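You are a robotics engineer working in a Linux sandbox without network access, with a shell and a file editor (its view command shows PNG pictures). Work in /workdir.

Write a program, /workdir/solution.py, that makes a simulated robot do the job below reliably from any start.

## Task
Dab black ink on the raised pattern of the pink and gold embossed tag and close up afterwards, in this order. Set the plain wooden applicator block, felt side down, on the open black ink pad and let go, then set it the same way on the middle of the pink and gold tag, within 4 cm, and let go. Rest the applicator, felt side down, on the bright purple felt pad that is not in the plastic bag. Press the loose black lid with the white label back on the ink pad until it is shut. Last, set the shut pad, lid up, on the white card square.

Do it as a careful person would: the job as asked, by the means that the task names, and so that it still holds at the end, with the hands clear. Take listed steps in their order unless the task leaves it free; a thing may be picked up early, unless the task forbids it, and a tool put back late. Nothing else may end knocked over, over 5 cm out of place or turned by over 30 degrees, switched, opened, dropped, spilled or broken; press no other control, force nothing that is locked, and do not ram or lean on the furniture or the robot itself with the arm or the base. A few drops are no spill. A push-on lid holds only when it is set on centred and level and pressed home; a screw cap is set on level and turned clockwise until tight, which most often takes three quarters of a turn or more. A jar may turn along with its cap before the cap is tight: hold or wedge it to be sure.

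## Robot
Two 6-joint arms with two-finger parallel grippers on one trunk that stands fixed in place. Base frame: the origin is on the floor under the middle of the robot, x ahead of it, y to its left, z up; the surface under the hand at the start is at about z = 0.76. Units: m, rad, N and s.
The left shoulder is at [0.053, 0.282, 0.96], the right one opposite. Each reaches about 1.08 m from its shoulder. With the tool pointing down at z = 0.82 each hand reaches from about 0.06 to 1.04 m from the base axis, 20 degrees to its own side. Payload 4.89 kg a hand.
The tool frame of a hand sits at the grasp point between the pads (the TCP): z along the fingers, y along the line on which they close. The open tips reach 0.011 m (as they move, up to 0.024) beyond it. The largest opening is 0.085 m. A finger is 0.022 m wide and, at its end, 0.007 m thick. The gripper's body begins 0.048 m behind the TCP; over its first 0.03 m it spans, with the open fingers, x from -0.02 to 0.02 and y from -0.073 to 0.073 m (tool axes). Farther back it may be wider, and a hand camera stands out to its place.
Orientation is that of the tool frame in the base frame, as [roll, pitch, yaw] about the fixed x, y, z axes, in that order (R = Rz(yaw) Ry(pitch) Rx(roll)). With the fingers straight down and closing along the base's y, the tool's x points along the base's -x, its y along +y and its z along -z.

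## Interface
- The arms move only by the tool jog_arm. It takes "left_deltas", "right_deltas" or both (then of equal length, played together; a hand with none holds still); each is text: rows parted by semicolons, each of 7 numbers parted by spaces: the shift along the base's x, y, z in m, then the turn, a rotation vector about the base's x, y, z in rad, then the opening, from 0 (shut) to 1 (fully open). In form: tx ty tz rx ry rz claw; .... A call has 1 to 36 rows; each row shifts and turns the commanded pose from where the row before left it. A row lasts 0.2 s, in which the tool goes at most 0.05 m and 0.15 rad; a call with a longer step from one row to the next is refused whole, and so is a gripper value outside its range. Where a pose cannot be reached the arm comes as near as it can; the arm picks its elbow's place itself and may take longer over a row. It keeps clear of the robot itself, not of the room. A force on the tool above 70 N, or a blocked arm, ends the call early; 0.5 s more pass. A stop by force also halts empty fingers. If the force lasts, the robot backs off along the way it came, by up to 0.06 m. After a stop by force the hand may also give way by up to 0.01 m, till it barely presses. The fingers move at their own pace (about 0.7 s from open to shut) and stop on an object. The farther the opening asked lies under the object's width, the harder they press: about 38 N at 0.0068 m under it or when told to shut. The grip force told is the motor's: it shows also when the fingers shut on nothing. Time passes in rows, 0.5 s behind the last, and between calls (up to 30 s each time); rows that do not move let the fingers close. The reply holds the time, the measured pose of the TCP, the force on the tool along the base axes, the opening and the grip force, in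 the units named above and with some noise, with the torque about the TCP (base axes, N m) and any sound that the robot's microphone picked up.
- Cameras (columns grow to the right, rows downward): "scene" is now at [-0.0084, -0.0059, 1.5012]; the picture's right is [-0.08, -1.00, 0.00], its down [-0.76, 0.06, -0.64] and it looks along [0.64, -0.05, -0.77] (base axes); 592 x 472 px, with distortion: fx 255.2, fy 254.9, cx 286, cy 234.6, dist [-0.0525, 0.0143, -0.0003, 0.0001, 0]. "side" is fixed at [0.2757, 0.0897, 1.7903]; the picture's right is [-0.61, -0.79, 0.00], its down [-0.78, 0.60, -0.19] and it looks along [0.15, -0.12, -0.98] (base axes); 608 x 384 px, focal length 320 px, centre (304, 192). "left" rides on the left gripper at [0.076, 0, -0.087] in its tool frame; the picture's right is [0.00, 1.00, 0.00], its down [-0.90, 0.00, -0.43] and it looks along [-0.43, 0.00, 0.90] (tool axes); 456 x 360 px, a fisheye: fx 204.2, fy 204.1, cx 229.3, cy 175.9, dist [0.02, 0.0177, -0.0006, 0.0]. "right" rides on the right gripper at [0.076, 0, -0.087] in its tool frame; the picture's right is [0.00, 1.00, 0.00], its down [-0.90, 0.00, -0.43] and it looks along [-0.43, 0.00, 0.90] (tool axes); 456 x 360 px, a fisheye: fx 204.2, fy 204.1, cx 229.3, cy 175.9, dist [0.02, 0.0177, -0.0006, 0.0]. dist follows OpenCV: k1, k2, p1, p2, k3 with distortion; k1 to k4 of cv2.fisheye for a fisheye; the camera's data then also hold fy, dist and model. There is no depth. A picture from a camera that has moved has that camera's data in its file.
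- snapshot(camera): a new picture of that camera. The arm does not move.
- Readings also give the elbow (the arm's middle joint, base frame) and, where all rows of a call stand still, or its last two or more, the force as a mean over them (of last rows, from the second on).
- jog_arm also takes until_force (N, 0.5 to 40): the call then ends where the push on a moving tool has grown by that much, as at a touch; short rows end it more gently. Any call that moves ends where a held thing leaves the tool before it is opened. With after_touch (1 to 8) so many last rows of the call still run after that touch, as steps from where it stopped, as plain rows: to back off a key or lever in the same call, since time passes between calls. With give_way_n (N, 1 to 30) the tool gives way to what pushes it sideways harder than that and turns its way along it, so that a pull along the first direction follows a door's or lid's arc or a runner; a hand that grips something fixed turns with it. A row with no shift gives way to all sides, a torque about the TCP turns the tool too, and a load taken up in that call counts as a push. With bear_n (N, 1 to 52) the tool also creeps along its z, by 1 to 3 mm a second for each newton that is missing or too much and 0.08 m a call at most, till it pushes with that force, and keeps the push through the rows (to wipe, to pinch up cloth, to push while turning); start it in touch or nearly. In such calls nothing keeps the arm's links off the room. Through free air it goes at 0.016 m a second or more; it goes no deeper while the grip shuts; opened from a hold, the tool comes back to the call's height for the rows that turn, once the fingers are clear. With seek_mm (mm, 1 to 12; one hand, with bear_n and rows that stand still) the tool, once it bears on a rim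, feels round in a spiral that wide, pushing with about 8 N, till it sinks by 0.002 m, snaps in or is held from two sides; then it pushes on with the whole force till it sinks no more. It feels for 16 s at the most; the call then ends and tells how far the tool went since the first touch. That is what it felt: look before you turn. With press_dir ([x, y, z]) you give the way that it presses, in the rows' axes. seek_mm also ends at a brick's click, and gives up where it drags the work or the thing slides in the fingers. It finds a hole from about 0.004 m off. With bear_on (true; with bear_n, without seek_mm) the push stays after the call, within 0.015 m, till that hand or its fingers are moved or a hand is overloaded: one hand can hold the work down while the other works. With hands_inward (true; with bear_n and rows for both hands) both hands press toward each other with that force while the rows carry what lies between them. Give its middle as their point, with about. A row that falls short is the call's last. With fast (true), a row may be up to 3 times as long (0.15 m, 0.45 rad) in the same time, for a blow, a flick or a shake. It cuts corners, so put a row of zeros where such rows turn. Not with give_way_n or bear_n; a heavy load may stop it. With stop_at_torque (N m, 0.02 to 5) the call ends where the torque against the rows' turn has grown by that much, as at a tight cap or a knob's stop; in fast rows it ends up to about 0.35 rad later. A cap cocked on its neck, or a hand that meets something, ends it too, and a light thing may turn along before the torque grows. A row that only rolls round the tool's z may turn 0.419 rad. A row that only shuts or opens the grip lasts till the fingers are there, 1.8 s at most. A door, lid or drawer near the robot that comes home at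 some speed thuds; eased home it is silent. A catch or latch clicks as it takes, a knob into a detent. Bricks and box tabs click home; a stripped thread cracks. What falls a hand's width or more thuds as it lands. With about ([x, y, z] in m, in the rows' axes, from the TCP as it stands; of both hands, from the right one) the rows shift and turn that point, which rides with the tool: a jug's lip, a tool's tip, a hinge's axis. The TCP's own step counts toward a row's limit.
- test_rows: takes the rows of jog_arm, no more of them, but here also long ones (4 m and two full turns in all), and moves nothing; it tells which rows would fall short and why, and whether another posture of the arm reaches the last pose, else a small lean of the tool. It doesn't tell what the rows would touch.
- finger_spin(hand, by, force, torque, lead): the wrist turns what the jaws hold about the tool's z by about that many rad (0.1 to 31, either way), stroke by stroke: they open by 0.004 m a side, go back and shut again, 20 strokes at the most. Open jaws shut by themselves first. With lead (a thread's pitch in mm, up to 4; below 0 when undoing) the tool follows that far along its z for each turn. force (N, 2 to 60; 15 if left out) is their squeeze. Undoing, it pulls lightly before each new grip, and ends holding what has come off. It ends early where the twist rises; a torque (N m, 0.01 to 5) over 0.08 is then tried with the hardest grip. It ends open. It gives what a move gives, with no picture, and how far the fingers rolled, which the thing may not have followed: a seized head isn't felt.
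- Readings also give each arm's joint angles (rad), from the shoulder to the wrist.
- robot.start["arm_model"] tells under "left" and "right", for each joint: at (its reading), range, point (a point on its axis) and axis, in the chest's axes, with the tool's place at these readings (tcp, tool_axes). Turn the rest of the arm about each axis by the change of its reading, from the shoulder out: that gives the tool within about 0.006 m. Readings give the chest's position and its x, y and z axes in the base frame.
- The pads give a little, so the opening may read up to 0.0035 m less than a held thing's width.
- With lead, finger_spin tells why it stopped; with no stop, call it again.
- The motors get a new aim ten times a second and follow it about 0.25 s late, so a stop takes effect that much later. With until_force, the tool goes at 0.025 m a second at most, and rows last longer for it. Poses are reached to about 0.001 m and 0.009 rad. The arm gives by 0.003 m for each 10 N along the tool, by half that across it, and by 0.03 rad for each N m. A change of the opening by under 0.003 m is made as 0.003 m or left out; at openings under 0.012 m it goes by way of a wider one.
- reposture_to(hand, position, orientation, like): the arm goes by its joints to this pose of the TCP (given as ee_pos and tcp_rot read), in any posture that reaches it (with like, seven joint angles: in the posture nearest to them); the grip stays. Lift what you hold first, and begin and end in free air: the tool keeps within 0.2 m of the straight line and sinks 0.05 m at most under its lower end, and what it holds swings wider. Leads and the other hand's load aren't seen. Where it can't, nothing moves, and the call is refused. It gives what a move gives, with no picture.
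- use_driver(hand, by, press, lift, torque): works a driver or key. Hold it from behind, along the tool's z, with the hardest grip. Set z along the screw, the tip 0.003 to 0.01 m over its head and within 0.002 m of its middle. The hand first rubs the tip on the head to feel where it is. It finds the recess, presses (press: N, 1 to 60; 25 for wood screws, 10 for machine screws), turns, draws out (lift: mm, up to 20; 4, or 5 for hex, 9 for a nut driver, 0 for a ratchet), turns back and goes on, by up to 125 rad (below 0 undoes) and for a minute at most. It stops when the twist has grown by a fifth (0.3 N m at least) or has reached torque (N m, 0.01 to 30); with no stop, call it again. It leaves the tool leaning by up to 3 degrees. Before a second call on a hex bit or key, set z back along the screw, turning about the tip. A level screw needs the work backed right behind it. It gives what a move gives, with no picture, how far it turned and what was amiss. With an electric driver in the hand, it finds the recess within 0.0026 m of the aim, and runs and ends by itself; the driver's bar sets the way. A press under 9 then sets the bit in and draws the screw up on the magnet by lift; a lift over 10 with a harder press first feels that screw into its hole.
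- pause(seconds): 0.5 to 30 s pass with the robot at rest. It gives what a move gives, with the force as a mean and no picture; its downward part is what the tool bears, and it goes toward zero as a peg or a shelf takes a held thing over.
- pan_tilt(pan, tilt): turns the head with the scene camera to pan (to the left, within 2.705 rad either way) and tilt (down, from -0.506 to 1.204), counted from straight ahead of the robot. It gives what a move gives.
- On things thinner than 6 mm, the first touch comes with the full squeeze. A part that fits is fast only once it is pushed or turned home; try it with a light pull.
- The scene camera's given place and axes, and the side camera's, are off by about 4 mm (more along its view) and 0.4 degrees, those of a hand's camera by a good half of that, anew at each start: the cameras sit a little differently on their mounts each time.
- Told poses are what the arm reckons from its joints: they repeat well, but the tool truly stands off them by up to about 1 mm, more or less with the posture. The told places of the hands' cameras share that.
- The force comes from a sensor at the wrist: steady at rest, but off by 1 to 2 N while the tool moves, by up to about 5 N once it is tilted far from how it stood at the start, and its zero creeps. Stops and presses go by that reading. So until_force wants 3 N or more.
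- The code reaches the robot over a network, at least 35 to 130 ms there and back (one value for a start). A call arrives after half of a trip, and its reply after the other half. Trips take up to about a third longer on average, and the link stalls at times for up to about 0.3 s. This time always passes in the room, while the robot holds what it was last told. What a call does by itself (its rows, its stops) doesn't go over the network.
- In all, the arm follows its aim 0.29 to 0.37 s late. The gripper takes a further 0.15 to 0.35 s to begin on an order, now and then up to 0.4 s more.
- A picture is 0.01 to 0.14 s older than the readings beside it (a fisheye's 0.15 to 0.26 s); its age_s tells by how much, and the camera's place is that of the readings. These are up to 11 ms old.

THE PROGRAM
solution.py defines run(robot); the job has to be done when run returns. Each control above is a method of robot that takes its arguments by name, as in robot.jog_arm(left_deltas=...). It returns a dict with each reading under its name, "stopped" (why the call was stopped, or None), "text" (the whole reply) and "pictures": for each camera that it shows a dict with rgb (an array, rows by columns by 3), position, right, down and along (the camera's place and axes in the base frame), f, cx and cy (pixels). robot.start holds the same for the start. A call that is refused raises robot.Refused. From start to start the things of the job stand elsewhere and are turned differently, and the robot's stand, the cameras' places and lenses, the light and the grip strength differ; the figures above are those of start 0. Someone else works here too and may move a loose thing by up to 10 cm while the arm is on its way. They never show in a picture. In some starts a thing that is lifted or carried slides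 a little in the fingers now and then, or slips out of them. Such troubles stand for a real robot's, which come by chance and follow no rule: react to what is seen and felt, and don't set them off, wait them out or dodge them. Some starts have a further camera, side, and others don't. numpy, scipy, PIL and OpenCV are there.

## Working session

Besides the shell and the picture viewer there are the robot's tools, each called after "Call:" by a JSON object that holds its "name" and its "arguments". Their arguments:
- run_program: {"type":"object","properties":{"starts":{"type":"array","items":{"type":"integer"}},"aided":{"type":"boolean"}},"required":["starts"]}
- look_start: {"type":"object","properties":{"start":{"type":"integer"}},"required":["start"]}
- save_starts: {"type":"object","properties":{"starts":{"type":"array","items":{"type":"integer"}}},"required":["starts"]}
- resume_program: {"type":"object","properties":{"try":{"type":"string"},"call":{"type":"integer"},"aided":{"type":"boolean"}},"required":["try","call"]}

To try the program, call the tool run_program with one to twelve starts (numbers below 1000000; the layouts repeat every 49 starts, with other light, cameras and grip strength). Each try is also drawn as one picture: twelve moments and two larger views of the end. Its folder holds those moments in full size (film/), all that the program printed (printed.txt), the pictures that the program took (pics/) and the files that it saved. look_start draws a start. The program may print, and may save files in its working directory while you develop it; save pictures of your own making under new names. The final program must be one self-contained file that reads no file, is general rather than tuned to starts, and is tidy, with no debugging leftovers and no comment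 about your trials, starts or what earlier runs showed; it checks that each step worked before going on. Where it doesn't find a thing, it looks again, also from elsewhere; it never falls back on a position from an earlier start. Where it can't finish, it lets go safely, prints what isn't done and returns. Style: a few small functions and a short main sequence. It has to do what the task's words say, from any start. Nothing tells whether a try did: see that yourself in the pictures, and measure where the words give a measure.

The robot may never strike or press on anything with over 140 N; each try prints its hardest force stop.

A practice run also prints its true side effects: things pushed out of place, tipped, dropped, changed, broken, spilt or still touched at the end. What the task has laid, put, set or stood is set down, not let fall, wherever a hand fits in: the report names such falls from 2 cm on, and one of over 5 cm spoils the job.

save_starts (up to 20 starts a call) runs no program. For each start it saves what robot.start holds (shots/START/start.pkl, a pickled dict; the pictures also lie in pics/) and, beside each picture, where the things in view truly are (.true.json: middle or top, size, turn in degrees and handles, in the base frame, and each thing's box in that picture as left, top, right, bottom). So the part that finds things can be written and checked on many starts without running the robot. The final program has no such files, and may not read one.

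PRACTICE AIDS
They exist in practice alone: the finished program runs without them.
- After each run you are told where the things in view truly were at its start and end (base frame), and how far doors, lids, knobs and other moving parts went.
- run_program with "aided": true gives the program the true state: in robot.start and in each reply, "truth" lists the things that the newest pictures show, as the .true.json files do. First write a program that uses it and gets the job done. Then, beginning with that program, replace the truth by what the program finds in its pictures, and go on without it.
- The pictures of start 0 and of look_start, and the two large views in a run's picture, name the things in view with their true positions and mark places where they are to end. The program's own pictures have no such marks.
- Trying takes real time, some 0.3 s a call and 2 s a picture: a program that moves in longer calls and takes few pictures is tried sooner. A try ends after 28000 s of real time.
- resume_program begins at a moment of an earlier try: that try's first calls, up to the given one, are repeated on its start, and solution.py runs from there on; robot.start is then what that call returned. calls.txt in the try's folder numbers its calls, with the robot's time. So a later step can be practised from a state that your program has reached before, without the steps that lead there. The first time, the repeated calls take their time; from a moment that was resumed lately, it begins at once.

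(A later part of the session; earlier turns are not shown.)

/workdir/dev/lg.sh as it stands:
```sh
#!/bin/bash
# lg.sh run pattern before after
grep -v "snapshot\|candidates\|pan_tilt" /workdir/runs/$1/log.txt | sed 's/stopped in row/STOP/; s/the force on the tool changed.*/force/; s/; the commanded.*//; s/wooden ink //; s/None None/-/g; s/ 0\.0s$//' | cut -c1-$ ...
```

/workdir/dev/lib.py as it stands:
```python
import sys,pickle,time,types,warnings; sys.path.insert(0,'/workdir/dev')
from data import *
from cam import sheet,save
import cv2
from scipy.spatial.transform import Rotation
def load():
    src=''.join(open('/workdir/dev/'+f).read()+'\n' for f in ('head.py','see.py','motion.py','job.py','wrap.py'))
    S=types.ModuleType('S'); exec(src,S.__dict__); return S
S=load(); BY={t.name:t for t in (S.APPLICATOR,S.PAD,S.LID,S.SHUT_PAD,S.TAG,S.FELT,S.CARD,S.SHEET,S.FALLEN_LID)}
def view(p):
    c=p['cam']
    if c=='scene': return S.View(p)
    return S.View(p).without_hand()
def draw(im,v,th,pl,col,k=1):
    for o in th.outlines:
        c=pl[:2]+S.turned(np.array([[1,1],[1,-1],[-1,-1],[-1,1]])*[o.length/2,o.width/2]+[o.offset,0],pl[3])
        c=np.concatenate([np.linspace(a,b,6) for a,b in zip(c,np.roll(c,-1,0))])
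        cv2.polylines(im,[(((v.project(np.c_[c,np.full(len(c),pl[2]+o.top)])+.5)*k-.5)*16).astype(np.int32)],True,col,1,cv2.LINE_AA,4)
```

Call:
{"name": "run_program", "arguments": {"starts": [153,200,201,203,204,205,207,208,209,210], "aided": true}}

```text
start 153: the program ran to its end; ended at 358 s after 165 calls; force stops 0; side effects: none; picture: runs/038_start153/film.png
truly, at the start (base frame, m): wooden ink applicator middle [0.637, 0.183, 0.773], turned -168.0 degrees; black ink pad middle [0.584, -0.112, 0.768], turned -140.0 degrees; inked embossed tag middle [0.489, 0.314, 0.761], turned -69.0 degrees; purple felt pad middle [0.866, 0.124, 0.761], its own corners [[0.841, 0.131, 0.761], [0.866, 0.103, 0.761], [0.886, 0.113, 0.761], [0.868, 0.147, 0.761]], 100% lying open; white mount board square middle [0.482, -0.294, 0.761], turned -110.0 degrees; press lever middle [0.818, -0.385, 0.997], turned to -0.0 degrees (shut 0.0, open 80.0); upper die middle [0.762, -0.385, 0.848], slid to -0.0 (shut 0.0, open 0.038); smooth foil tag middle [0.78, -0.211, 0.761], turned -94.0 degrees; fluted lid middle [0.621, 0.339, 0.78], turned -120.0 degrees; embossed silver tag middle [0.755, -0.099, 0.761], turned -82.0 degrees; embossing powder jar middle [0.621, 0.339, 0.771], turned -120.0 degrees; embossing press middle [0.77, -0.385, 0.837], turned -90.0 degrees; foil tape roll middle [0.706, 0.397, 0.768], turned -90.0 degrees; lamp head middle [0.735, 0.398, 1.303], turned to -0.0 degrees (shut -30.0, open 30.0); green felt pad middle [0.744, 0.335, 0.77], its own corners [[0.723, 0.345, 0.766], [0.739, 0.313, 0.771], [0.764, 0.323, 0.774], [0.751, 0.357, 0.77]], 100% lying open; tan felt pad middle [0.74, 0.337, 0.767], its own corners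 [[0.722, 0.353, 0.763], [0.734, 0.316, 0.768], [0.757, 0.323, 0.771], [0.749, 0.359, 0.766]], 100% lying open
truly, at the end (base frame, m): wooden ink applicator middle [0.866, 0.125, 0.776], turned -51.0 degrees; black ink pad middle [0.482, -0.294, 0.77], turned 161.0 degrees; inked embossed tag middle [0.489, 0.314, 0.761], turned -69.0 degrees; purple felt pad middle [0.866, 0.124, 0.762], its own corners [[0.842, 0.131, 0.764], [0.866, 0.103, 0.761], [0.886, 0.113, 0.761], [0.867, 0.146, 0.764]], 100% lying open; white mount board square middle [0.482, -0.294, 0.761], turned -110.0 degrees; ink pad lid middle [0.482, -0.294, 0.777], turned 161.0 degrees; fluted lid middle [0.621, 0.339, 0.78], turned -120.0 degrees; embossing powder jar middle [0.621, 0.339, 0.771], turned -120.0 degrees; foil tape roll middle [0.706, 0.397, 0.768], turned -90.0 degrees
truly, parts that move: press lever turns from 0 (shut) to 80 (open) degrees: -0 at the start, -0 to -0 on the way, -0 at the end; upper die slides from 0 (shut) to 38 (open) mm: -0 at the start, -0 to -0 on the way, -0 at the end; lamp head turns from -30 (shut) to 30 (open) degrees: -0 at the start, -0 to -0 on the way, -0 at the end; heat tool switch slides from 0 (shut) to 10 (open) mm: 0 at the start, 0 to 0 on the way, 0 at the end
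Could not shut the ink pad: stopped in row 11 (right hand): the held thing left the tool; the commanded pose is now the measured one

start 200: the program ran to its end; ended at 518 s after 267 calls; force stops 0; side effects: none; picture: runs/038_start200/film.png
truly, at the start (base frame, m): wooden ink applicator middle [0.912, 0.069, 0.773], turned 148.0 degrees; black ink pad middle [0.616, -0.168, 0.768], turned -113.0 degrees; inked embossed tag middle [0.475, 0.4, 0.761], turned 76.0 degrees; purple felt pad middle [0.866, 0.124, 0.761], its own corners [[0.841, 0.131, 0.761], [0.866, 0.103, 0.761], [0.886, 0.113, 0.761], [0.868, 0.147, 0.761]], 100% lying open; white mount board square middle [0.441, -0.333, 0.761], turned -9.0 degrees; press lever middle [0.818, -0.385, 0.997], turned to -0.0 degrees (shut 0.0, open 80.0); upper die middle [0.762, -0.385, 0.848], slid to -0.0 (shut 0.0, open 0.038); embossing press middle [0.77, -0.385, 0.837], turned -90.0 degrees; smooth foil tag middle [0.78, -0.211, 0.761], turned -94.0 degrees; embossed silver tag middle [0.755, -0.099, 0.761], turned -82.0 degrees; fluted lid middle [0.621, 0.339, 0.78], turned -120.0 degrees; embossing powder jar middle [0.621, 0.339, 0.771], turned -120.0 degrees; stained craft sheet middle [0.698, 0.125, 0.76], its own corners [[0.552, 0.226, 0.76], [0.566, 0.006, 0.76], [0.844, 0.024, 0.76], [0.83, 0.244, 0.76]], 100% lying open; heat tool switch middle [0.985, -0.205, 0.811], slid to 0.0 (shut 0.0, open 0.01); ink pad lid middle [0.42, 0.0, 0.766], turned -90.0 degrees; heat tool middle [0.985, -0.188, 0.784], turned -90.0 degrees
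truly, at the end (base frame, m): wooden ink applicator middle [0.492, 0.393, 0.774], turned 166.0 degrees; black ink pad middle [0.616, -0.168, 0.768], turned -113.0 degrees; inked embossed tag middle [0.475, 0.4, 0.761], turned 76.0 degrees; purple felt pad middle [0.866, 0.124, 0.761], its own corners [[0.841, 0.131, 0.761], [0.866, 0.103, 0.761], [0.886, 0.113, 0.761], [0.868, 0.147, 0.761]], 100% lying open; white mount board square middle [0.441, -0.333, 0.761], turned -9.0 degrees; fluted lid middle [0.621, 0.339, 0.78], turned -120.0 degrees; embossing powder jar middle [0.621, 0.339, 0.771], turned -120.0 degrees; foil tape roll middle [0.706, 0.397, 0.768], turned -90.0 degrees
truly, parts that move: press lever turns from 0 (shut) to 80 (open) degrees: -0 at the start, -0 to -0 on the way, -0 at the end; upper die slides from 0 (shut) to 38 (open) mm: -0 at the start, -0 to -0 on the way, -0 at the end; heat tool switch slides from 0 (shut) to 10 (open) mm: 0 at the start, 0 to 0 on the way, 0 at the end
Could not set the applicator on the tag: the applicator is not on the tag
Could not set the applicator on the tag: the applicator is not to be seen
Could not set the applicator on the tag: the applicator is not to be seen
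Could not set the applicator on the tag: the applicator is not on the tag
Could not set the applicator on the tag: the applicator is not to be seen
Could not set the applicator on the tag: the applicator is not to be seen
Not done: set the applicator on the tag.
Not done: rest the applicator on the purple felt.
Not done: shut the ink pad.
Not done: set the ink pad on the card.

start 201: the program ran to its end; ended at 283 s after 122 calls; force stops 0; side effects: none; picture: runs/038_start201/film.png
truly, at the start (base frame, m): wooden ink applicator middle [0.69, 0.15, 0.773], turned 159.0 degrees; black ink pad middle [0.7, -0.175, 0.768], turned -43.0 degrees; inked embossed tag middle [0.462, 0.23, 0.761], turned 32.0 degrees; purple felt pad middle [0.966, 0.124, 0.761], its own corners [[0.941, 0.131, 0.761], [0.966, 0.103, 0.761], [0.986, 0.113, 0.761], [0.968, 0.147, 0.761]], 100% lying open; white mount board square middle [0.448, -0.163, 0.761], turned -19.0 degrees; upper die middle [0.862, -0.385, 0.848], slid to -0.0 (shut 0.0, open 0.038); press lever middle [0.918, -0.385, 0.997], turned to -0.0 degrees (shut 0.0, open 80.0); embossing press middle [0.87, -0.385, 0.837], turned -90.0 degrees; smooth foil tag middle [0.88, -0.211, 0.761], turned -94.0 degrees; fluted lid middle [0.721, 0.339, 0.78], turned -120.0 degrees; embossed silver tag middle [0.855, -0.099, 0.761], turned -82.0 degrees; embossing powder jar middle [0.721, 0.339, 0.771], turned -120.0 degrees; lamp head middle [0.835, 0.397, 1.303], turned to -0.0 degrees (shut -30.0, open 30.0); ink pad lid middle [0.52, 0.0, 0.766], turned -90.0 degrees; foil tape roll middle [0.806, 0.397, 0.768], turned -90.0 degrees; green felt pad middle [0.844, 0.335, 0.77], its own corners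 [[0.823, 0.345, 0.766], [0.839, 0.313, 0.771], [0.864, 0.323, 0.774], [0.851, 0.357, 0.77]], 100% lying open
truly, at the end (base frame, m): wooden ink applicator middle [0.97, 0.124, 0.773], turned 128.0 degrees; black ink pad middle [0.45, -0.164, 0.77], turned 71.0 degrees; inked embossed tag middle [0.462, 0.23, 0.761], turned 32.0 degrees; purple felt pad middle [0.966, 0.124, 0.761], its own corners [[0.941, 0.131, 0.761], [0.966, 0.103, 0.761], [0.985, 0.113, 0.761], [0.968, 0.147, 0.761]], 100% lying open; white mount board square middle [0.448, -0.163, 0.761], turned -19.0 degrees; ink pad lid middle [0.45, -0.164, 0.777], turned -109.0 degrees
truly, parts that move: upper die slides from 0 (shut) to 38 (open) mm: -0 at the start, -0 to -0 on the way, -0 at the end; press lever turns from 0 (shut) to 80 (open) degrees: -0 at the start, -0 to -0 on the way, -0 at the end; lamp head turns from -30 (shut) to 30 (open) degrees: -0 at the start, -0 to -0 on the way, -0 at the end; heat tool switch slides from 0 (shut) to 10 (open) mm: 0 at the start, 0 to 0 on the way, 0 at the end
Could not shut the ink pad: stopped in row 10 (right hand): the held thing left the tool; the commanded pose is now the measured one

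start 203: the program ran to its end; ended at 239 s after 100 calls; force stops 0; side effects: none; picture: runs/038_start203/film.png
truly, at the start (base frame, m): wooden ink applicator middle [0.638, 0.003, 0.773], turned -162.0 degrees; black ink pad middle [0.629, -0.197, 0.768], turned -33.0 degrees; inked embossed tag middle [0.392, 0.363, 0.761], turned 80.0 degrees; purple felt pad middle [0.916, 0.124, 0.761], its own corners [[0.891, 0.131, 0.761], [0.916, 0.103, 0.761], [0.936, 0.113, 0.761], [0.918, 0.147, 0.761]], 100% lying open; white mount board square middle [0.429, -0.326, 0.761], turned -84.0 degrees; fluted lid middle [0.671, 0.339, 0.78], turned -120.0 degrees; embossing powder jar middle [0.671, 0.339, 0.771], turned -120.0 degrees; foil tape roll middle [0.756, 0.397, 0.768], turned -90.0 degrees; green felt pad middle [0.794, 0.335, 0.77], its own corners [[0.773, 0.345, 0.766], [0.789, 0.313, 0.771], [0.814, 0.323, 0.774], [0.801, 0.357, 0.77]], 100% lying open; tan felt pad middle [0.79, 0.337, 0.767], its own corners [[0.772, 0.353, 0.763], [0.784, 0.316, 0.768], [0.807, 0.323, 0.771], [0.799, 0.359, 0.766]], 100% lying open; clean felt pad middle [0.795, 0.327, 0.763], its own corners [[0.785, 0.348, 0.762], [0.771, 0.326, 0.764], [0.805, 0.306, 0.765], [0.82, 0.328, 0.762]], 100% lying open; stained craft sheet middle [0.748, 0.125, 0.76], its own corners [[0.602, 0.226, 0.76], [0.616, 0.006, 0.763], [0.894, 0.024, 0.76], [0.88, 0.244, 0.76]], 100% lying open; magenta felt pad middle [0.807, 0.359, 0.765], its own corners [[0.798, 0.372, 0.762], [0.785, 0.352, 0.762], [0.817, 0.344, 0.767], [0.829, 0.366, 0.768]], 100% lying open; speckled grey felt pad middle [0.826, 0.245, 0.762], its own corners [[0.803, 0.261, 0.761], [0.804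, 0.232, 0.762], [0.848, 0.229, 0.762], [0.848, 0.258, 0.761]], 100% lying open; press lever middle [0.868, -0.385, 0.997], turned to -0.0 degrees (shut 0.0, open 80.0); upper die middle [0.812, -0.385, 0.848], slid to -0.0 (shut 0.0, open 0.038)
truly, at the end (base frame, m): wooden ink applicator middle [0.917, 0.119, 0.776], turned 128.0 degrees; black ink pad middle [0.428, -0.329, 0.77], turned 5.0 degrees; inked embossed tag middle [0.392, 0.363, 0.761], turned 80.0 degrees; purple felt pad middle [0.917, 0.124, 0.761], its own corners [[0.891, 0.131, 0.761], [0.917, 0.103, 0.761], [0.936, 0.113, 0.761], [0.918, 0.147, 0.761]], 100% lying open; white mount board square middle [0.429, -0.326, 0.761], turned -84.0 degrees; ink pad lid middle [0.428, -0.329, 0.777], turned -175.0 degrees; fluted lid middle [0.671, 0.339, 0.78], turned -120.0 degrees; embossing powder jar middle [0.671, 0.339, 0.771], turned -120.0 degrees
truly, parts that move: press lever turns from 0 (shut) to 80 (open) degrees: -0 at the start, -0 to -0 on the way, -0 at the end; upper die slides from 0 (shut) to 38 (open) mm: -0 at the start, -0 to -0 on the way, -0 at the end; heat tool switch slides from 0 (shut) to 10 (open) mm: 0 at the start, 0 to 0 on the way, 0 at the end

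start 204: the program ran to its end; ended at 235 s after 100 calls; force stops 0; side effects: none; picture: runs/038_start204/film.png
truly, at the start (base frame, m): wooden ink applicator middle [0.724, 0.075, 0.773], turned -145.0 degrees; black ink pad middle [0.636, -0.132, 0.768], turned -137.0 degrees; inked embossed tag middle [0.352, 0.225, 0.761], turned -10.0 degrees; purple felt pad middle [0.916, 0.174, 0.761], its own corners [[0.891, 0.181, 0.761], [0.916, 0.153, 0.761], [0.936, 0.163, 0.761], [0.918, 0.197, 0.761]], 100% lying open; white mount board square middle [0.362, -0.24, 0.761], turned 133.0 degrees; press lever middle [0.868, -0.335, 0.997], turned to -0.0 degrees (shut 0.0, open 80.0); fluted lid middle [0.671, 0.389, 0.78], turned -120.0 degrees; upper die middle [0.812, -0.335, 0.848], slid to -0.0 (shut 0.0, open 0.038); embossing powder jar middle [0.671, 0.389, 0.771], turned -120.0 degrees; green felt pad middle [0.794, 0.385, 0.77], its own corners [[0.773, 0.395, 0.766], [0.789, 0.363, 0.771], [0.814, 0.373, 0.774], [0.801, 0.407, 0.77]], 100% lying open; tan felt pad middle [0.79, 0.387, 0.767], its own corners [[0.772, 0.403, 0.763], [0.784, 0.366, 0.768], [0.807, 0.373, 0.771], [0.799, 0.409, 0.766]], 100% lying open; clean felt pad middle [0.802, 0.379, 0.767], its own corners [[0.792, 0.393, 0.764], [0.789, 0.364, 0.766], [0.812, 0.364, 0.769], [0.817, 0.394, 0.769]], 100% lying open; foil tape roll middle [0.756, 0.447, 0.768], turned -90.0 degrees; clean felt pad middle [0.795, 0.377, 0.763], its own corners [[0.785, 0.398, 0.762], [0.771, 0.376, 0.764], [0.805, 0.356, 0.765], [0.82, 0.378, 0.762]], 100% lying open; lamp head middle [0.785, 0.448, 1.303], turned to -0.0 degrees (shut -30.0, open 30.0); magenta felt pad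 middle [0.807, 0.409, 0.765], its own corners [[0.798, 0.422, 0.762], [0.785, 0.402, 0.762], [0.817, 0.394, 0.767], [0.829, 0.416, 0.768]], 100% lying open
truly, at the end (base frame, m): wooden ink applicator middle [0.919, 0.176, 0.776], turned -50.0 degrees; black ink pad middle [0.362, -0.242, 0.77], turned -136.0 degrees; inked embossed tag middle [0.352, 0.225, 0.761], turned -10.0 degrees; purple felt pad middle [0.917, 0.175, 0.761], its own corners [[0.892, 0.182, 0.761], [0.916, 0.153, 0.761], [0.936, 0.163, 0.761], [0.918, 0.197, 0.761]], 100% lying open; white mount board square middle [0.362, -0.24, 0.761], turned 133.0 degrees; ink pad lid middle [0.362, -0.242, 0.777], turned -136.0 degrees; fluted lid middle [0.671, 0.389, 0.78], turned -120.0 degrees; embossing powder jar middle [0.671, 0.389, 0.771], turned -120.0 degrees
truly, parts that move: press lever turns from 0 (shut) to 80 (open) degrees: -0 at the start, -0 to -0 on the way, -0 at the end; upper die slides from 0 (shut) to 38 (open) mm: -0 at the start, -0 to -0 on the way, -0 at the end; lamp head turns from -30 (shut) to 30 (open) degrees: -0 at the start, -0 to -0 on the way, -0 at the end; heat tool switch slides from 0 (shut) to 10 (open) mm: 0 at the start, 0 to 0 on the way, 0 at the end

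start 205: the program ran to its end; ended at 258 s after 102 calls; force stops 0; side effects: none; picture: runs/038_start205/film.png
truly, at the start (base frame, m): wooden ink applicator middle [0.801, 0.137, 0.773], turned -56.0 degrees; black ink pad middle [0.648, -0.203, 0.768], turned -39.0 degrees; inked embossed tag middle [0.427, 0.329, 0.761], turned -126.0 degrees; purple felt pad middle [0.916, 0.124, 0.761], its own corners [[0.891, 0.131, 0.761], [0.916, 0.103, 0.761], [0.936, 0.113, 0.761], [0.918, 0.147, 0.761]], 100% lying open; white mount board square middle [0.348, -0.076, 0.761], turned -152.0 degrees; fluted lid middle [0.671, 0.339, 0.78], turned -120.0 degrees; embossing powder jar middle [0.671, 0.339, 0.771], turned -120.0 degrees; foil tape roll middle [0.756, 0.397, 0.768], turned -90.0 degrees; green felt pad middle [0.794, 0.335, 0.77], its own corners [[0.773, 0.345, 0.766], [0.789, 0.313, 0.771], [0.814, 0.323, 0.774], [0.801, 0.357, 0.77]], 100% lying open; tan felt pad middle [0.79, 0.337, 0.767], its own corners [[0.772, 0.353, 0.763], [0.784, 0.316, 0.768], [0.807, 0.323, 0.771], [0.799, 0.359, 0.766]], 100% lying open; magenta felt pad middle [0.807, 0.359, 0.765], its own corners [[0.798, 0.372, 0.762], [0.785, 0.352, 0.762], [0.817, 0.344, 0.767], [0.829, 0.366, 0.768]], 100% lying open; clean felt pad middle [0.795, 0.327, 0.763], its own corners [[0.785, 0.348, 0.762], [0.771, 0.326, 0.764], [0.805, 0.306, 0.765], [0.82, 0.328, 0.762]], 100% lying open; clean felt pad middle [0.802, 0.329, 0.767], its own corners [[0.792, 0.343, 0.764], [0.789, 0.314, 0.766], [0.812, 0.314, 0.769], [0.817, 0.344, 0.769]], 100% lying open; clear plastic bag middle [0.843, 0.36, 0.766]; pink felt pad middle [0.836, 0.359, 0.762], its own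 corners [[0.814, 0.368, 0.762], [0.819, 0.343, 0.762], [0.857, 0.35, 0.762], [0.854, 0.376, 0.763]], 100% lying open; violet felt pad middle [0.844, 0.341, 0.767], its own corners [[0.823, 0.356, 0.77], [0.82, 0.326, 0.767], [0.865, 0.325, 0.765], [0.868, 0.357, 0.768]], 100% lying open
truly, at the end (base frame, m): wooden ink applicator middle [0.919, 0.123, 0.776], turned -52.0 degrees; black ink pad middle [0.348, -0.075, 0.77], turned 28.0 degrees; inked embossed tag middle [0.427, 0.328, 0.761], turned -126.0 degrees; purple felt pad middle [0.917, 0.125, 0.761], its own corners [[0.891, 0.13, 0.761], [0.918, 0.103, 0.761], [0.937, 0.115, 0.761], [0.916, 0.147, 0.761]], 100% lying open; white mount board square middle [0.348, -0.076, 0.761], turned -152.0 degrees; fluted lid middle [0.671, 0.339, 0.78], turned -120.0 degrees; embossing powder jar middle [0.671, 0.339, 0.771], turned -120.0 degrees
truly, parts that move: upper die slides from 0 (shut) to 38 (open) mm: -0 at the start, -0 to -0 on the way, -0 at the end; press lever turns from 0 (shut) to 80 (open) degrees: -0 at the start, -0 to -0 on the way, -0 at the end; heat tool switch slides from 0 (shut) to 10 (open) mm: 0 at the start, 0 to 0 on the way, 0 at the end

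start 207: the program ran to its end; ended at 240 s after 101 calls; force stops 0; side effects: none; picture: runs/038_start207/film.png
truly, at the start (base frame, m): wooden ink applicator middle [0.602, 0.141, 0.773], turned 110.0 degrees; black ink pad middle [0.679, -0.173, 0.768], turned -86.0 degrees; inked embossed tag middle [0.543, 0.426, 0.761], turned -2.0 degrees; purple felt pad middle [0.916, 0.174, 0.761], its own corners [[0.891, 0.181, 0.761], [0.916, 0.153, 0.761], [0.936, 0.163, 0.761], [0.918, 0.197, 0.761]], 100% lying open; white mount board square middle [0.378, -0.155, 0.761], turned -157.0 degrees; lamp head middle [0.785, 0.448, 1.303], turned to -0.0 degrees (shut -30.0, open 30.0); fluted lid middle [0.671, 0.389, 0.78], turned -120.0 degrees; embossing powder jar middle [0.671, 0.389, 0.771], turned -120.0 degrees; foil tape roll middle [0.756, 0.447, 0.768], turned -90.0 degrees; green felt pad middle [0.794, 0.385, 0.77], its own corners [[0.773, 0.395, 0.766], [0.789, 0.363, 0.771], [0.814, 0.373, 0.774], [0.801, 0.407, 0.77]], 100% lying open; clean felt pad middle [0.795, 0.377, 0.763], its own corners [[0.785, 0.398, 0.762], [0.771, 0.376, 0.764], [0.805, 0.356, 0.765], [0.82, 0.378, 0.762]], 100% lying open; ink pad lid middle [0.47, 0.05, 0.766], turned -90.0 degrees; magenta felt pad middle [0.807, 0.409, 0.765], its own corners [[0.798, 0.422, 0.762], [0.785, 0.402, 0.762], [0.817, 0.394, 0.767], [0.829, 0.416, 0.768]], 100% lying open; clear plastic bag middle [0.843, 0.41, 0.766]; violet felt pad middle [0.844, 0.391, 0.767], its own corners [[0.823, 0.406, 0.77], [0.82, 0.376, 0.767], [0.865, 0.375, 0.765], [0.868, 0.407, 0.768]], 100% lying open; pink felt pad middle [0.836, 0.409, 0.762], its own corners [[0.814, 0.418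, 0.762], [0.819, 0.393, 0.762], [0.857, 0.4, 0.762], [0.854, 0.426, 0.763]], 100% lying open
truly, at the end (base frame, m): wooden ink applicator middle [0.917, 0.169, 0.776], turned 128.0 degrees; black ink pad middle [0.376, -0.156, 0.77], turned -157.0 degrees; inked embossed tag middle [0.543, 0.426, 0.761], turned -2.0 degrees; purple felt pad middle [0.917, 0.174, 0.761], its own corners [[0.892, 0.182, 0.761], [0.916, 0.153, 0.761], [0.936, 0.163, 0.761], [0.919, 0.197, 0.761]], 100% lying open; white mount board square middle [0.378, -0.155, 0.761], turned -157.0 degrees; fluted lid middle [0.671, 0.389, 0.78], turned -120.0 degrees; embossing powder jar middle [0.671, 0.389, 0.771], turned -120.0 degrees; ink pad lid middle [0.376, -0.156, 0.777], turned -157.0 degrees
truly, parts that move: lamp head turns from -30 (shut) to 30 (open) degrees: -0 at the start, -0 to -0 on the way, -0 at the end; upper die slides from 0 (shut) to 38 (open) mm: -0 at the start, -0 to -0 on the way, -0 at the end; press lever turns from 0 (shut) to 80 (open) degrees: -0 at the start, -0 to -0 on the way, -0 at the end; heat tool switch slides from 0 (shut) to 10 (open) mm: 0 at the start, 0 to 0 on the way, 0 at the end

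start 208: the program ran to its end; ended at 273 s after 121 calls; force stops 0; side effects: none; picture: runs/038_start208/film.png
truly, at the start (base frame, m): wooden ink applicator middle [0.712, 0.058, 0.773], turned 109.0 degrees; black ink pad middle [0.576, -0.125, 0.768], turned -9.0 degrees; inked embossed tag middle [0.406, 0.248, 0.761], turned -135.0 degrees; purple felt pad middle [0.866, 0.124, 0.761], its own corners [[0.841, 0.131, 0.761], [0.866, 0.103, 0.761], [0.886, 0.113, 0.761], [0.868, 0.147, 0.761]], 100% lying open; white mount board square middle [0.362, -0.278, 0.761], turned 68.0 degrees; fluted lid middle [0.621, 0.339, 0.78], turned -120.0 degrees; stained craft sheet middle [0.698, 0.125, 0.761], its own corners [[0.552, 0.226, 0.76], [0.566, 0.006, 0.76], [0.844, 0.024, 0.76], [0.83, 0.244, 0.76]], 100% lying open; smooth foil tag middle [0.78, -0.211, 0.761], turned -94.0 degrees; embossed silver tag middle [0.755, -0.099, 0.761], turned -82.0 degrees; upper die middle [0.762, -0.385, 0.848], slid to -0.0 (shut 0.0, open 0.038); embossing powder jar middle [0.621, 0.339, 0.771], turned -120.0 degrees; press lever middle [0.818, -0.385, 0.997], turned to -0.0 degrees (shut 0.0, open 80.0); ink pad lid middle [0.42, 0.0, 0.766], turned -90.0 degrees; embossing press middle [0.77, -0.385, 0.837], turned -90.0 degrees; speckled grey felt pad middle [0.776, 0.245, 0.762], its own corners [[0.753, 0.261, 0.761], [0.754, 0.232, 0.762], [0.798, 0.23, 0.762], [0.798, 0.258, 0.761]], 100% lying open; green felt pad middle [0.744, 0.335, 0.77], its own corners [[0.723, 0.345, 0.766], [0.739, 0.313, 0.771], [0.764, 0.323, 0.774], [0.751, 0.357, 0.77]], 100% lying open
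truly, at the end (base frame, m): wooden ink applicator middle [0.867, 0.118, 0.776], turned 129.0 degrees; black ink pad middle [0.362, -0.278, 0.77], turned 68.0 degrees; inked embossed tag middle [0.406, 0.248, 0.761], turned -135.0 degrees; purple felt pad middle [0.866, 0.125, 0.762], its own corners [[0.842, 0.132, 0.764], [0.866, 0.103, 0.761], [0.886, 0.113, 0.761], [0.868, 0.147, 0.761]], 100% lying open; white mount board square middle [0.362, -0.278, 0.761], turned 68.0 degrees; ink pad lid middle [0.362, -0.278, 0.777], turned -112.0 degrees; fluted lid middle [0.621, 0.339, 0.78], turned -120.0 degrees; embossing powder jar middle [0.621, 0.339, 0.771], turned -120.0 degrees; foil tape roll middle [0.706, 0.397, 0.768], turned -90.0 degrees
truly, parts that move: upper die slides from 0 (shut) to 38 (open) mm: -0 at the start, -0 to -0 on the way, -0 at the end; press lever turns from 0 (shut) to 80 (open) degrees: -0 at the start, -0 to -0 on the way, -0 at the end; heat tool switch slides from 0 (shut) to 10 (open) mm: 0 at the start, 0 to 0 on the way, 0 at the end
Could not shut the ink pad: stopped in row 7 (right hand): the held thing left the tool; the commanded pose is now the measured one

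start 209: the program ran to its end; ended at 242 s after 100 calls; force stops 0; side effects: none; picture: runs/038_start209/film.png
truly, at the start (base frame, m): wooden ink applicator middle [0.744, 0.057, 0.773], turned -67.0 degrees; black ink pad middle [0.672, -0.196, 0.768], turned -74.0 degrees; inked embossed tag middle [0.427, 0.297, 0.761], turned 174.0 degrees; purple felt pad middle [0.916, 0.124, 0.761], its own corners [[0.891, 0.131, 0.761], [0.916, 0.103, 0.761], [0.936, 0.113, 0.761], [0.918, 0.147, 0.761]], 100% lying open; white mount board square middle [0.386, -0.27, 0.761], turned 99.0 degrees; fluted lid middle [0.671, 0.339, 0.78], turned -120.0 degrees; press lever middle [0.868, -0.385, 0.997], turned to -0.0 degrees (shut 0.0, open 80.0); embossing powder jar middle [0.671, 0.339, 0.771], turned -120.0 degrees; upper die middle [0.812, -0.385, 0.848], slid to -0.0 (shut 0.0, open 0.038); ink pad lid middle [0.47, 0.0, 0.766], turned -90.0 degrees; embossing press middle [0.82, -0.385, 0.837], turned -90.0 degrees; lamp head middle [0.785, 0.398, 1.303], turned to -0.0 degrees (shut -30.0, open 30.0); stained craft sheet middle [0.748, 0.125, 0.76], its own corners [[0.602, 0.226, 0.76], [0.616, 0.006, 0.76], [0.894, 0.024, 0.76], [0.88, 0.244, 0.76]], 100% lying open; smooth foil tag middle [0.83, -0.211, 0.761], turned -94.0 degrees; foil tape roll middle [0.756, 0.397, 0.768], turned -90.0 degrees; green felt pad middle [0.794, 0.335, 0.77], its own corners [[0.773, 0.345, 0.766], [0.789, 0.313, 0.771], [0.814, 0.323, 0.774], [0.801, 0.357, 0.77]], 100% lying open
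truly, at the end (base frame, m): wooden ink applicator middle [0.92, 0.12, 0.776], turned -51.0 degrees; black ink pad middle [0.385, -0.27, 0.77], turned -172.0 degrees; inked embossed tag middle [0.427, 0.297, 0.761], turned 174.0 degrees; purple felt pad middle [0.916, 0.124, 0.762], its own corners [[0.891, 0.131, 0.763], [0.916, 0.103, 0.761], [0.936, 0.113, 0.761], [0.917, 0.147, 0.761]], 100% lying open; white mount board square middle [0.386, -0.27, 0.761], turned 99.0 degrees; ink pad lid middle [0.385, -0.27, 0.777], turned -171.0 degrees; fluted lid middle [0.671, 0.339, 0.78], turned -120.0 degrees; embossing powder jar middle [0.671, 0.339, 0.771], turned -120.0 degrees
truly, parts that move: press lever turns from 0 (shut) to 80 (open) degrees: -0 at the start, -0 to -0 on the way, -0 at the end; upper die slides from 0 (shut) to 38 (open) mm: -0 at the start, -0 to -0 on the way, -0 at the end; lamp head turns from -30 (shut) to 30 (open) degrees: -0 at the start, -0 to -0 on the way, -0 at the end; heat tool switch slides from 0 (shut) to 10 (open) mm: 0 at the start, 0 to 0 on the way, 0 at the end

start 210: the program ran to its end; ended at 223 s after 102 calls; force stops 0; side effects: none; picture: runs/038_start210/film.png
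truly, at the start (base frame, m): wooden ink applicator middle [0.93, 0.041, 0.773], turned -142.0 degrees; black ink pad middle [0.619, -0.178, 0.768], turned -65.0 degrees; inked embossed tag middle [0.317, 0.164, 0.761], turned 120.0 degrees; purple felt pad middle [0.866, 0.124, 0.761], its own corners [[0.841, 0.131, 0.761], [0.866, 0.103, 0.761], [0.886, 0.113, 0.761], [0.868, 0.147, 0.761]], 100% lying open; white mount board square middle [0.336, -0.192, 0.761], turned -3.0 degrees; fluted lid middle [0.621, 0.339, 0.78], turned -120.0 degrees; embossing powder jar middle [0.621, 0.339, 0.771], turned -120.0 degrees; green felt pad middle [0.744, 0.335, 0.77], its own corners [[0.723, 0.345, 0.766], [0.739, 0.313, 0.771], [0.764, 0.323, 0.774], [0.751, 0.357, 0.77]], 100% lying open; tan felt pad middle [0.74, 0.337, 0.767], its own corners [[0.722, 0.353, 0.763], [0.734, 0.316, 0.768], [0.757, 0.323, 0.771], [0.749, 0.359, 0.766]], 100% lying open; clean felt pad middle [0.752, 0.329, 0.767], its own corners [[0.742, 0.343, 0.764], [0.739, 0.314, 0.766], [0.762, 0.314, 0.769], [0.767, 0.344, 0.769]], 100% lying open; clean felt pad middle [0.745, 0.327, 0.763], its own corners [[0.735, 0.348, 0.762], [0.721, 0.326, 0.764], [0.755, 0.307, 0.765], [0.77, 0.328, 0.762]], 100% lying open; foil tape roll middle [0.706, 0.397, 0.768], turned -90.0 degrees; magenta felt pad middle [0.757, 0.359, 0.765], its own corners [[0.748, 0.372, 0.762], [0.735, 0.352, 0.762], [0.767, 0.344, 0.767], [0.779, 0.367, 0.768]], 100% lying open; upper die middle [0.762, -0.385, 0.848], slid to -0.0 (shut 0.0, open 0.038); speckled grey felt pad middle [0.776, 0.245, 0.762], its own corners [[0.753, 0.261, 0.761], [0.754, 0.232, 0.762], [0.798, 0.23, 0.762], [0.798, 0.258, 0.761]], 100%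 lying open; violet felt pad middle [0.794, 0.341, 0.767], its own corners [[0.773, 0.356, 0.77], [0.77, 0.326, 0.767], [0.815, 0.325, 0.765], [0.818, 0.357, 0.768]], 100% lying open
truly, at the end (base frame, m): wooden ink applicator middle [0.866, 0.121, 0.776], turned 129.0 degrees; black ink pad middle [0.334, -0.194, 0.77], turned -3.0 degrees; inked embossed tag middle [0.317, 0.165, 0.761], turned 121.0 degrees; purple felt pad middle [0.867, 0.125, 0.761], its own corners [[0.842, 0.132, 0.761], [0.867, 0.104, 0.761], [0.887, 0.114, 0.761], [0.869, 0.148, 0.761]], 100% lying open; white mount board square middle [0.336, -0.192, 0.761], turned -3.0 degrees; fluted lid middle [0.621, 0.339, 0.78], turned -120.0 degrees; embossing powder jar middle [0.621, 0.339, 0.771], turned -120.0 degrees; ink pad lid middle [0.334, -0.194, 0.777], turned -3.0 degrees; foil tape roll middle [0.706, 0.397, 0.768], turned -90.0 degrees
truly, parts that move: upper die slides from 0 (shut) to 38 (open) mm: -0 at the start, -0 to -0 on the way, -0 at the end; press lever turns from 0 (shut) to 80 (open) degrees: -0 at the start, -0 to -0 on the way, -0 at the end; heat tool switch slides from 0 (shut) to 10 (open) mm: 0 at the start, 0 to 0 on the way, 0 at the end
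```

```bash
cd /workdir; W=150 M=1 dev/lg.sh 038_start200 "PRINT" 14 8; cat dev/show.py; grep END runs/038_start20[13]/log.txt | cut -c1-420; W=150 M=1 dev/lg.sh 038_start201 "PLAN applicator purple" 0 22
```

```text
29 l 6 5 t 66.7 [0.6144, -0.1668, 0.807] [-1.124e+02  1.000e-01] [0.5, -0.6, 0.4] 0.0499
30 l 1  t 68.0 [0.6144, -0.1668, 0.807] [-1.124e+02  1.000e-01] [0.6, -0.1, 0.3] 0.0361
31 l 24  t 73.5 [0.496, 0.3926, 0.8265] [-13.6   0. ] [0.8, -0.4, -0.5] 0.0361
   MOVED applicator [0.614, -0.169, 0.79] 67.0 -> [0.498, 0.392, 0.809] 166.0 0 None
   confirm tag [0.4879, 0.3957, 0.76, 2.9035] true [0.475, 0.4, 0.76, 2.897] err 13.6 mm 0.4 deg 0.1s
33 l 1  t 74.6 [0.4882, 0.3954, 0.8261] [-13.6   0. ] [0.1, -0.7, -0.4] 0.0361
   MOVED applicator [0.498, 0.392, 0.809] 166.0 -> [0.49, 0.395, 0.808] 166.0 0 None
34 l 24 3.5 t 78.9 [0.4878, 0.3955, 0.7919] [-13.6   0. ] [0.6, -0.9, 1.0] 0.0361 STOP 19 (left hand): force
   MOVED applicator [0.49, 0.395, 0.808] 166.0 -> [0.49, 0.395, 0.774] 166.0 0 None
35 l 1  t 80.2 [0.4878, 0.3955, 0.7919] [-13.6   0. ] [0.1, -1.0, 0.4] 0.0499
36 l 2  t 81.3 [0.4876, 0.3953, 0.832] [-13.6   0. ] [-0.1, -0.9, -0.3] 0.0499
37 l 4  t 82.8 [0.5076, 0.3911, 0.8797] [-13.6   0. ] [0.0, -0.9, 0.2] 0.0849
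   recognise applicator None true [0.49, 0.395, 0.761, 2.897]  0.2s
   recognise tag [0.4716, 0.3981, 0.76, 2.9073] true [0.475, 0.4, 0.76, 2.897] err 3.9 mm 0.6 deg 0.3s
PRINT Could not set the applicator on the tag: the applicator is not on the tag
39 l 16  t 87.3 [0.3596, 0.5196, 1.0] [-0.   0.1] [-0.1, -1.1, 0.7] 0.0849
42 l 16  t 94.0 [0.5009, 0.3751, 0.8804] [-2. -0.] [0.6, -0.3, 0.1] 0.0849
   recognise applicator None true [0.49, 0.395, 0.761, 2.897]  0.3s
44 l 17  t 98.5 [0.9762, 0.0095, 0.8799] [-22.2  27.4] [0.1, 0.0, -1.1] 0.0849
   recognise applicator [1.0493, 0.0651, 0.76, 1.6703] true [0.49, 0.395, 0.761, 2.897] err 649.3 mm -70.3 deg 0.2s
46 l 4  t 100.2 [0.9988, 0.0517, 0.88] [-19.8  27.5] [-0.7, -0.4, -1.4] 0.0849
   recognise applicator None true [0.49, 0.395, 0.761, 2.897]  0.3s
48 l 3  t 101.9 [0.9796, 0.0488, 0.8798] [-20.3  20.5] [-0.4, 0.2, -0.7] 0.0849
from lib import *
np.set_printoptions(suppress=True,linewidth=160,precision=2)
warnings.simplefilter('ignore')
ims=[]
for a in sys.argv[2:]:
    run,n=a.split(':')[:2]; R=next(runs(run))[1]; r=next(r for r in R if r['pic']['n']==int(n)); p=r['pic']; th=BY[(a.split(':')+[sys.argv[1]])[2]]
    v=view(p); t=S.true_place(th,p['truth']); near=np.array(r['args'][0][:2]) if r['fn']!='candidates' else None
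    k=2 if near is not None else 1.5
    im=cv2.resize(p['rgb'],None,fx=k,fy=k,interpolation=cv2.INTER_CUBIC)
    F=v.search(th,near-.12,near+.12,t[2] if S.distance(t,near)<.1 else .76,th.gap) if near is not None else [(0,q) for q in S.candidates(p,th)]
    for i,(sc,pl) in enumerate(F):
        draw(im,v,th,pl,[(255,0,0),(255,160,0),(0,160,255)][i],k)
        if i==0: print(a,round(sc,2),round(S.distance(pl,t)*1e3),np.nanmean(np.tanh(v.steps(th,pl[None],th.gap,12))[0],axis=1),'mot',round(v.mottling(th,pl),2))
    ims.append(cv2.resize(im[:500] if near is not None else im[100:600],(900,500)))
save('a.png',sheet(ims,2))
runs/038_start201/log.txt:END ('wooden ink applicator', [0.97, 0.124, 0.773], [0.762, 0.783]) ('purple felt pad', [0.966, 0.124, 0.761], None) ('black ink pad', [0.45, -0.164, 0.77], [0.762, 0.778]) ('ink pad lid', [0.45, -0.164, 0.777], [0.77, 0.783]) ('white mount board square', [0.448, -0.163, 0.761], [0.76, 0.762])
runs/038_start203/log.txt:END ('wooden ink applicator', [0.917, 0.119, 0.776], [0.765, 0.786]) ('used brown applicator felt', [0.628, -0.2, 0.778], [0.776, 0.779]) ('purple felt pad', [0.917, 0.124, 0.761], None) ('black ink pad', [0.428, -0.329, 0.77], [0.762, 0.778]) ('ink pad lid', [0.428, -0.329, 0.777], [0.77, 0.783]) ('white mount board square', [0.429, -0.326, 0.761], [0.76, 0.762])
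   PLAN applicator purple felt left 0.036 [ 0.458  0.236  0.795 -0.48   0.36 ] [ 0.964  0.129  0.796 -0.911  0.36 ] 0.0 None 2.3s
50 l 15  t 134.7 [0.4814, 0.2242, 0.8797] [-27.4   0.1] [0.1, 0.1, -0.8] 0.0846
   recognise applicator [0.4632, 0.2337, 0.761, 2.6604] true [0.464, 0.232, 0.758, 2.653] err 1.9 mm 0.4 deg 0.2s
   PLAN applicator purple felt left 0.036 [ 0.458  0.236  0.795 -0.481  0.36 ] [ 0.964  0.129  0.796 -0.911  0.36 ] 0.0 None 0.1s
52 l 6  t 137.5 [0.4584, 0.2364, 0.8247] [-27.8  20.7] [0.3, -0.3, -0.5] 0.0499
53 l 6 5 t 139.3 [0.4589, 0.2362, 0.7944] [-27.7  20.6] [0.4, -0.1, -0.1] 0.0499
54 l 1  t 141.2 [0.4588, 0.2362, 0.7945] [-27.7  20.6] [0.3, 0.0, -0.5] 0.0359
55 l 24  t 146.8 [0.9796, 0.1094, 0.828] [-52.3  20.6] [0.3, 0.0, -0.6] 0.0359
   MOVED applicator [0.465, 0.233, 0.771] 152.0 -> [0.984, 0.104, 0.806] 128.0 0 None
   confirm purple felt [0.9682, 0.1253, 0.76, 2.2307] true [0.966, 0.124, 0.76, -0.842] err 2.6 mm -4.0 deg
57 l 2  t 147.9 [0.9652, 0.1294, 0.8286] [-52.3  20.7] [0.7, -0.7, -0.9] 0.0359
   MOVED applicator [0.984, 0.104, 0.805] 128.0 -> [0.97, 0.124, 0.806] 128.0 0 None
58 l 24 3.5 t 152.5 [0.9653, 0.1297, 0.794] [-52.3  20.7] [1.0, 0.3, 1.4] 0.0359 STOP 20 (left hand): force
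   MOVED applicator [0.97, 0.124, 0.806] 128.0 -> [0.97, 0.124, 0.772] 128.0 0 None
59 l 1  t 153.8 [0.9651, 0.1296, 0.7937] [-52.3  20.7] [0.4, -0.1, -0.2] 0.0499
60 l 2  t 154.8 [0.9651, 0.1297, 0.8337] [-52.3  20.7] [0.5, -0.2, -0.6] 0.0499
61 l 4  t 156.3 [0.9631, 0.1329, 0.8802] [-52.3  13.9] [0.2, 0.3, -0.3] 0.0846
   recognise applicator [0.9695, 0.1278, 0.762, 2.2214] true [0.97, 0.124, 0.759, 2.234] err 3.8 mm -0.7 deg 0.2s
   recognise purple felt None true [0.966, 0.124, 0.76, -0.842]  0.3s
63 l 14  t 161.8 [0.5383, -0.013, 0.8801] [-42.2   0.1] [0.2, -0.2, -0.3] 0.0846
   recognise lid [0.5207, 0.0019, 0.76, 4.706] true [0.52, 0.0, 0.76, -1.571] err 2.1 mm -0.4 deg 1.9s
   PLAN lid ink pad right 0.066 [0.521 0.002 0.78  1.564 0.   ] [ 0.701 -0.175  0.796 -0.755  0.   ] 0.0 None 3.5s
65 l 18  t 168.0 [0.3603, 0.5199, 0.9996] [-0.3 -0.1] [-0.2, -0.2, -0.4] 0.0846
```

```bash
cd /workdir; W=150 M=1 dev/lg.sh 038_start201 "PLAN applicator ink" 0 48 | grep -v recognise; cd dev; python3 show.py applicator 038_start200:38 038_start200:43 038_start200:45 038_start200:32:tag; grep -n "recognise applicator \[" ../runs/038_start200/log.txt | cut -c1-130
```

```text
   PLAN applicator ink pad left 0.036 [ 0.689  0.151  0.791 -0.37   0.   ] [ 0.701 -0.177  0.807 -0.755  0.   ] 0.0 [[0.705, 0.058], [0.661, 0.268]] 2
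10 r 18  t 28.2 [0.36, -0.5194, 0.9999] [ 0.2 -0. ] [-0.2, -0.4, 0.2] 0.085
11 l 18  t 32.5 [0.7069, 0.1439, 0.8795] [-21.2  -0.1] [-0.3, 0.2, -0.4] 0.085
   PLAN applicator ink pad left 0.036 [ 0.689  0.152  0.791 -0.365  0.   ] [ 0.701 -0.177  0.807 -0.755  0.   ] 0.0 [[0.705, 0.059], [0.661, 0.269]]
13 l 4  t 34.8 [0.6889, 0.1521, 0.8217] [-21.1  -0.1] [-0.2, 0.4, 0.1] 0.0503
14 l 6 5 t 36.6 [0.6891, 0.152, 0.7905] [-21.1  -0.1] [-0.2, -0.5, 0.0] 0.0503
15 l 1  t 38.6 [0.689, 0.1519, 0.7916] [-21.1  -0.1] [-0.3, 0.3, 0.0] 0.0359
16 l 8  t 40.9 [0.6891, 0.1519, 0.8062] [-21.1  -0.1] [0.1, 0.0, -1.2] 0.0359
   MOVED applicator [0.691, 0.152, 0.773] 159.0 -> [0.691, 0.152, 0.788] 159.0 0 None
   MOVED stained craft sheet [0.799, 0.126, 0.761] None -> [0.798, 0.126, 0.765] - 0.779
17 r 22  t 47.0 [0.7043, 0.0592, 0.811] [64.9 34.2] [1.4, 0.2, -0.6] 0.0
18 r 18 4 t 50.6 [0.7054, 0.0592, 0.7865] [64.9 34.2] [1.0, -0.6, 0.6] 0.0 STOP 16 (right hand): force
   MOVED speckled grey felt pad [0.877, 0.246, 0.762] None -> [0.877, 0.246, 0.766] - 0.772
19 r 2  t 51.7 [0.7054, 0.0591, 0.7864] [64.9 34.3] [0.5, -0.5, 5.6] 0.0
20 l 36  t 59.5 [0.6808, 0.1864, 0.8123] [-21.1  -0.1] [0.3, 0.1, -0.8] 0.0359
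   MOVED applicator [0.691, 0.152, 0.788] 159.0 -> [0.682, 0.186, 0.794] 159.0 0 None
   MOVED stained craft sheet [0.797, 0.127, 0.765] None -> [0.798, 0.126, 0.761] - 0.766
   MOVED speckled grey felt pad [0.877, 0.247, 0.767] None -> [0.879, 0.245, 0.762] - 0.762
   MOVED black felt pad [0.895, 0.208, 0.764] None -> [0.898, 0.205, 0.762] - 0.762
21 l 36  t 67.3 [0.6733, 0.2209, 0.8171] [-21.1  -0.1] [0.3, -0.4, -0.8] 0.0359
   MOVED applicator [0.682, 0.186, 0.794] 159.0 -> [0.675, 0.221, 0.799] 159.0 0 None
22 l 36  t 75.2 [0.6655, 0.2547, 0.8223] [-21.1  -0.1] [0.4, 0.1, -0.8] 0.0359
   MOVED applicator [0.675, 0.221, 0.799] 159.0 -> [0.667, 0.254, 0.804] 159.0 0 None
23 l 15  t 78.8 [0.6612, 0.2687, 0.8263] [-21.1  -0.1] [0.2, -0.3, -0.8] 0.0359
   MOVED applicator [0.667, 0.254, 0.804] 159.0 -> [0.663, 0.268, 0.808] 159.0 0 None
24 r 23  t 84.1 [0.3598, -0.5195, 0.9997] [0.1 0.2] [-0.4, 0.3, -0.1] 0.0
25 l 20  t 88.8 [0.7196, -0.194, 0.8258] [-43.3  -0.2] [0.4, 0.5, -0.9] 0.0359
   MOVED applicator [0.663, 0.268, 0.808] 159.0 -> [0.721, -0.195, 0.803] 137.0 2 None
   confirm ink pad [0.7008, -0.1749, 0.76, 2.387] true [0.7, -0.175, 0.76, -0.75] err 0.8 mm -0.2 deg
27 l 2  t 89.9 [0.7013, -0.1753, 0.8258] [-43.3  -0.1] [0.1, 0.1, -0.9] 0.0359
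   MOVED applicator [0.721, -0.195, 0.803] 137.0 -> [0.702, -0.176, 0.803] 137.0 2 None
28 l 17 3.5 t 92.7 [0.7013, -0.175, 0.8102] [-43.3  -0.1] [0.2, -0.2, 0.6] 0.0359 STOP 11 (left hand): force
   MOVED applicator [0.702, -0.176, 0.803] 137.0 -> [0.703, -0.176, 0.787] 137.0 2 None
29 l 1  t 93.9 [0.7013, -0.175, 0.8102] [-43.3  -0.1] [0.4, -0.2, -0.3] 0.0499
30 l 2  t 95.0 [0.701, -0.1749, 0.8501] [-43.3  -0.1] [0.1, 0.0, -1.0] 0.0499
31 l 3  t 96.2 [0.7153, -0.1884, 0.8799] [-43.3  -0.1] [0.2, 0.1, -0.3] 0.0846
33 l 14  t 100.9 [0.4819, 0.2244, 0.8794] [-25.   -0.1] [0.2, -0.3, -0.6] 0.0846
   PLAN applicator tag left 0.036 [ 0.702 -0.173  0.807 -0.764  0.   ] [ 0.462  0.231  0.792 -0.478  0.   ] 0.52 None 0.9s
35 l 14  t 104.7 [0.7164, -0.1873, 0.8793] [-43.8  -0.1] [0.2, 0.2, -0.2] 0.0846
   PLAN applicator tag left 0.036 [ 0.703 -0.173  0.807 -0.754  0.   ] [ 0.462  0.231  0.792 -0.478  0.   ] 0.52 None
37 l 4  t 107.0 [0.7028, -0.1735, 0.8368] [-43.3  -0.3] [-0.3, 0.5, -0.1] 0.0499
38 l 6 5 t 108.9 [0.7034, -0.173, 0.8067] [-43.3  -0.3] [0.3, 0.1, 0.2] 0.0499
39 l 1  t 110.9 [0.7034, -0.173, 0.8069] [-43.3  -0.3] [0.3, 0.0, 0.0] 0.0359
40 l 19  t 115.4 [0.4845, 0.2193, 0.8262] [-27.5  -0.2] [0.1, -0.4, -0.9] 0.0359
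038_start200:38 0.53 25 [0.48 0.71 0.65 0.5 ] mot 0.26
038_start200:43 0.55 52 [0.61 0.68 0.69 0.48] mot 0.22
038_start200:45 0.8 691 [0.96 0.73 0.96 0.78] mot 0.28
038_start200:32:tag 0.36 6 [0.89 0.55  nan 0.42 0.54 0.86  nan 0.9 ] mot 0.77
9:   recognise applicator [0.9094, 0.0675, 0.76, 2.5762] true [0.912, 0.069, 0.76, 2.583] err 3.0 mm -0.4 deg 0.2s
19:   recognise applicator [0.9094, 0.068, 0.76, 2.5794] true [0.912, 0.069, 0.76, 2.583] err 2.8 mm -0.2 deg 0.2s
36:   recognise applicator [0.6141, -0.1671, 0.776, 1.1755] true [0.614, -0.169, 0.776, 1.169] err 1.9 mm 0.4 deg 0.2s
45:   recognise applicator [0.6143, -0.1672, 0.776, 1.1766] true [0.614, -0.169, 0.776, 1.169] err 1.9 mm 0.4 deg 0.2s
75:   recognise applicator [1.0493, 0.0651, 0.76, 1.6703] true [0.49, 0.395, 0.761, 2.897] err 649.3 mm -70.3 deg 0.2s
135:   recognise applicator [1.0467, 0.0654, 0.76, 1.6199] true [0.49, 0.395, 0.761, 2.897] err 646.9 mm -73.2 deg 0.2s
184:   recognise applicator [0.4862, 0.3938, 0.76, 2.89] true [0.49, 0.395, 0.761, 2.897] err 3.9 mm -0.4 deg 0.1s
225:   recognise applicator [0.4859, 0.3926, 0.761, 2.9213] true [0.49, 0.395, 0.761, 2.897] err 4.8 mm 1.4 deg 0.2s
229:   recognise applicator [0.4857, 0.3932, 0.761, -0.2217] true [0.49, 0.395, 0.761, 2.897] err 4.7 mm 1.3 deg 0.2s
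291:   recognise applicator [0.4883, 0.3917, 0.76, 2.903] true [0.492, 0.393, 0.761, 2.897] err 3.9 mm 0.3 deg 0.2s
335:   recognise applicator [1.0494, 0.0645, 0.76, 1.6739] true [0.492, 0.393, 0.761, 2.897] err 647.0 mm -70.1 deg 0.2s
395:   recognise applicator [1.0478, 0.0654, 0.76, 1.6191] true [0.492, 0.393, 0.761, 2.897] err 645.2 mm -73.2 deg 0.2s
```

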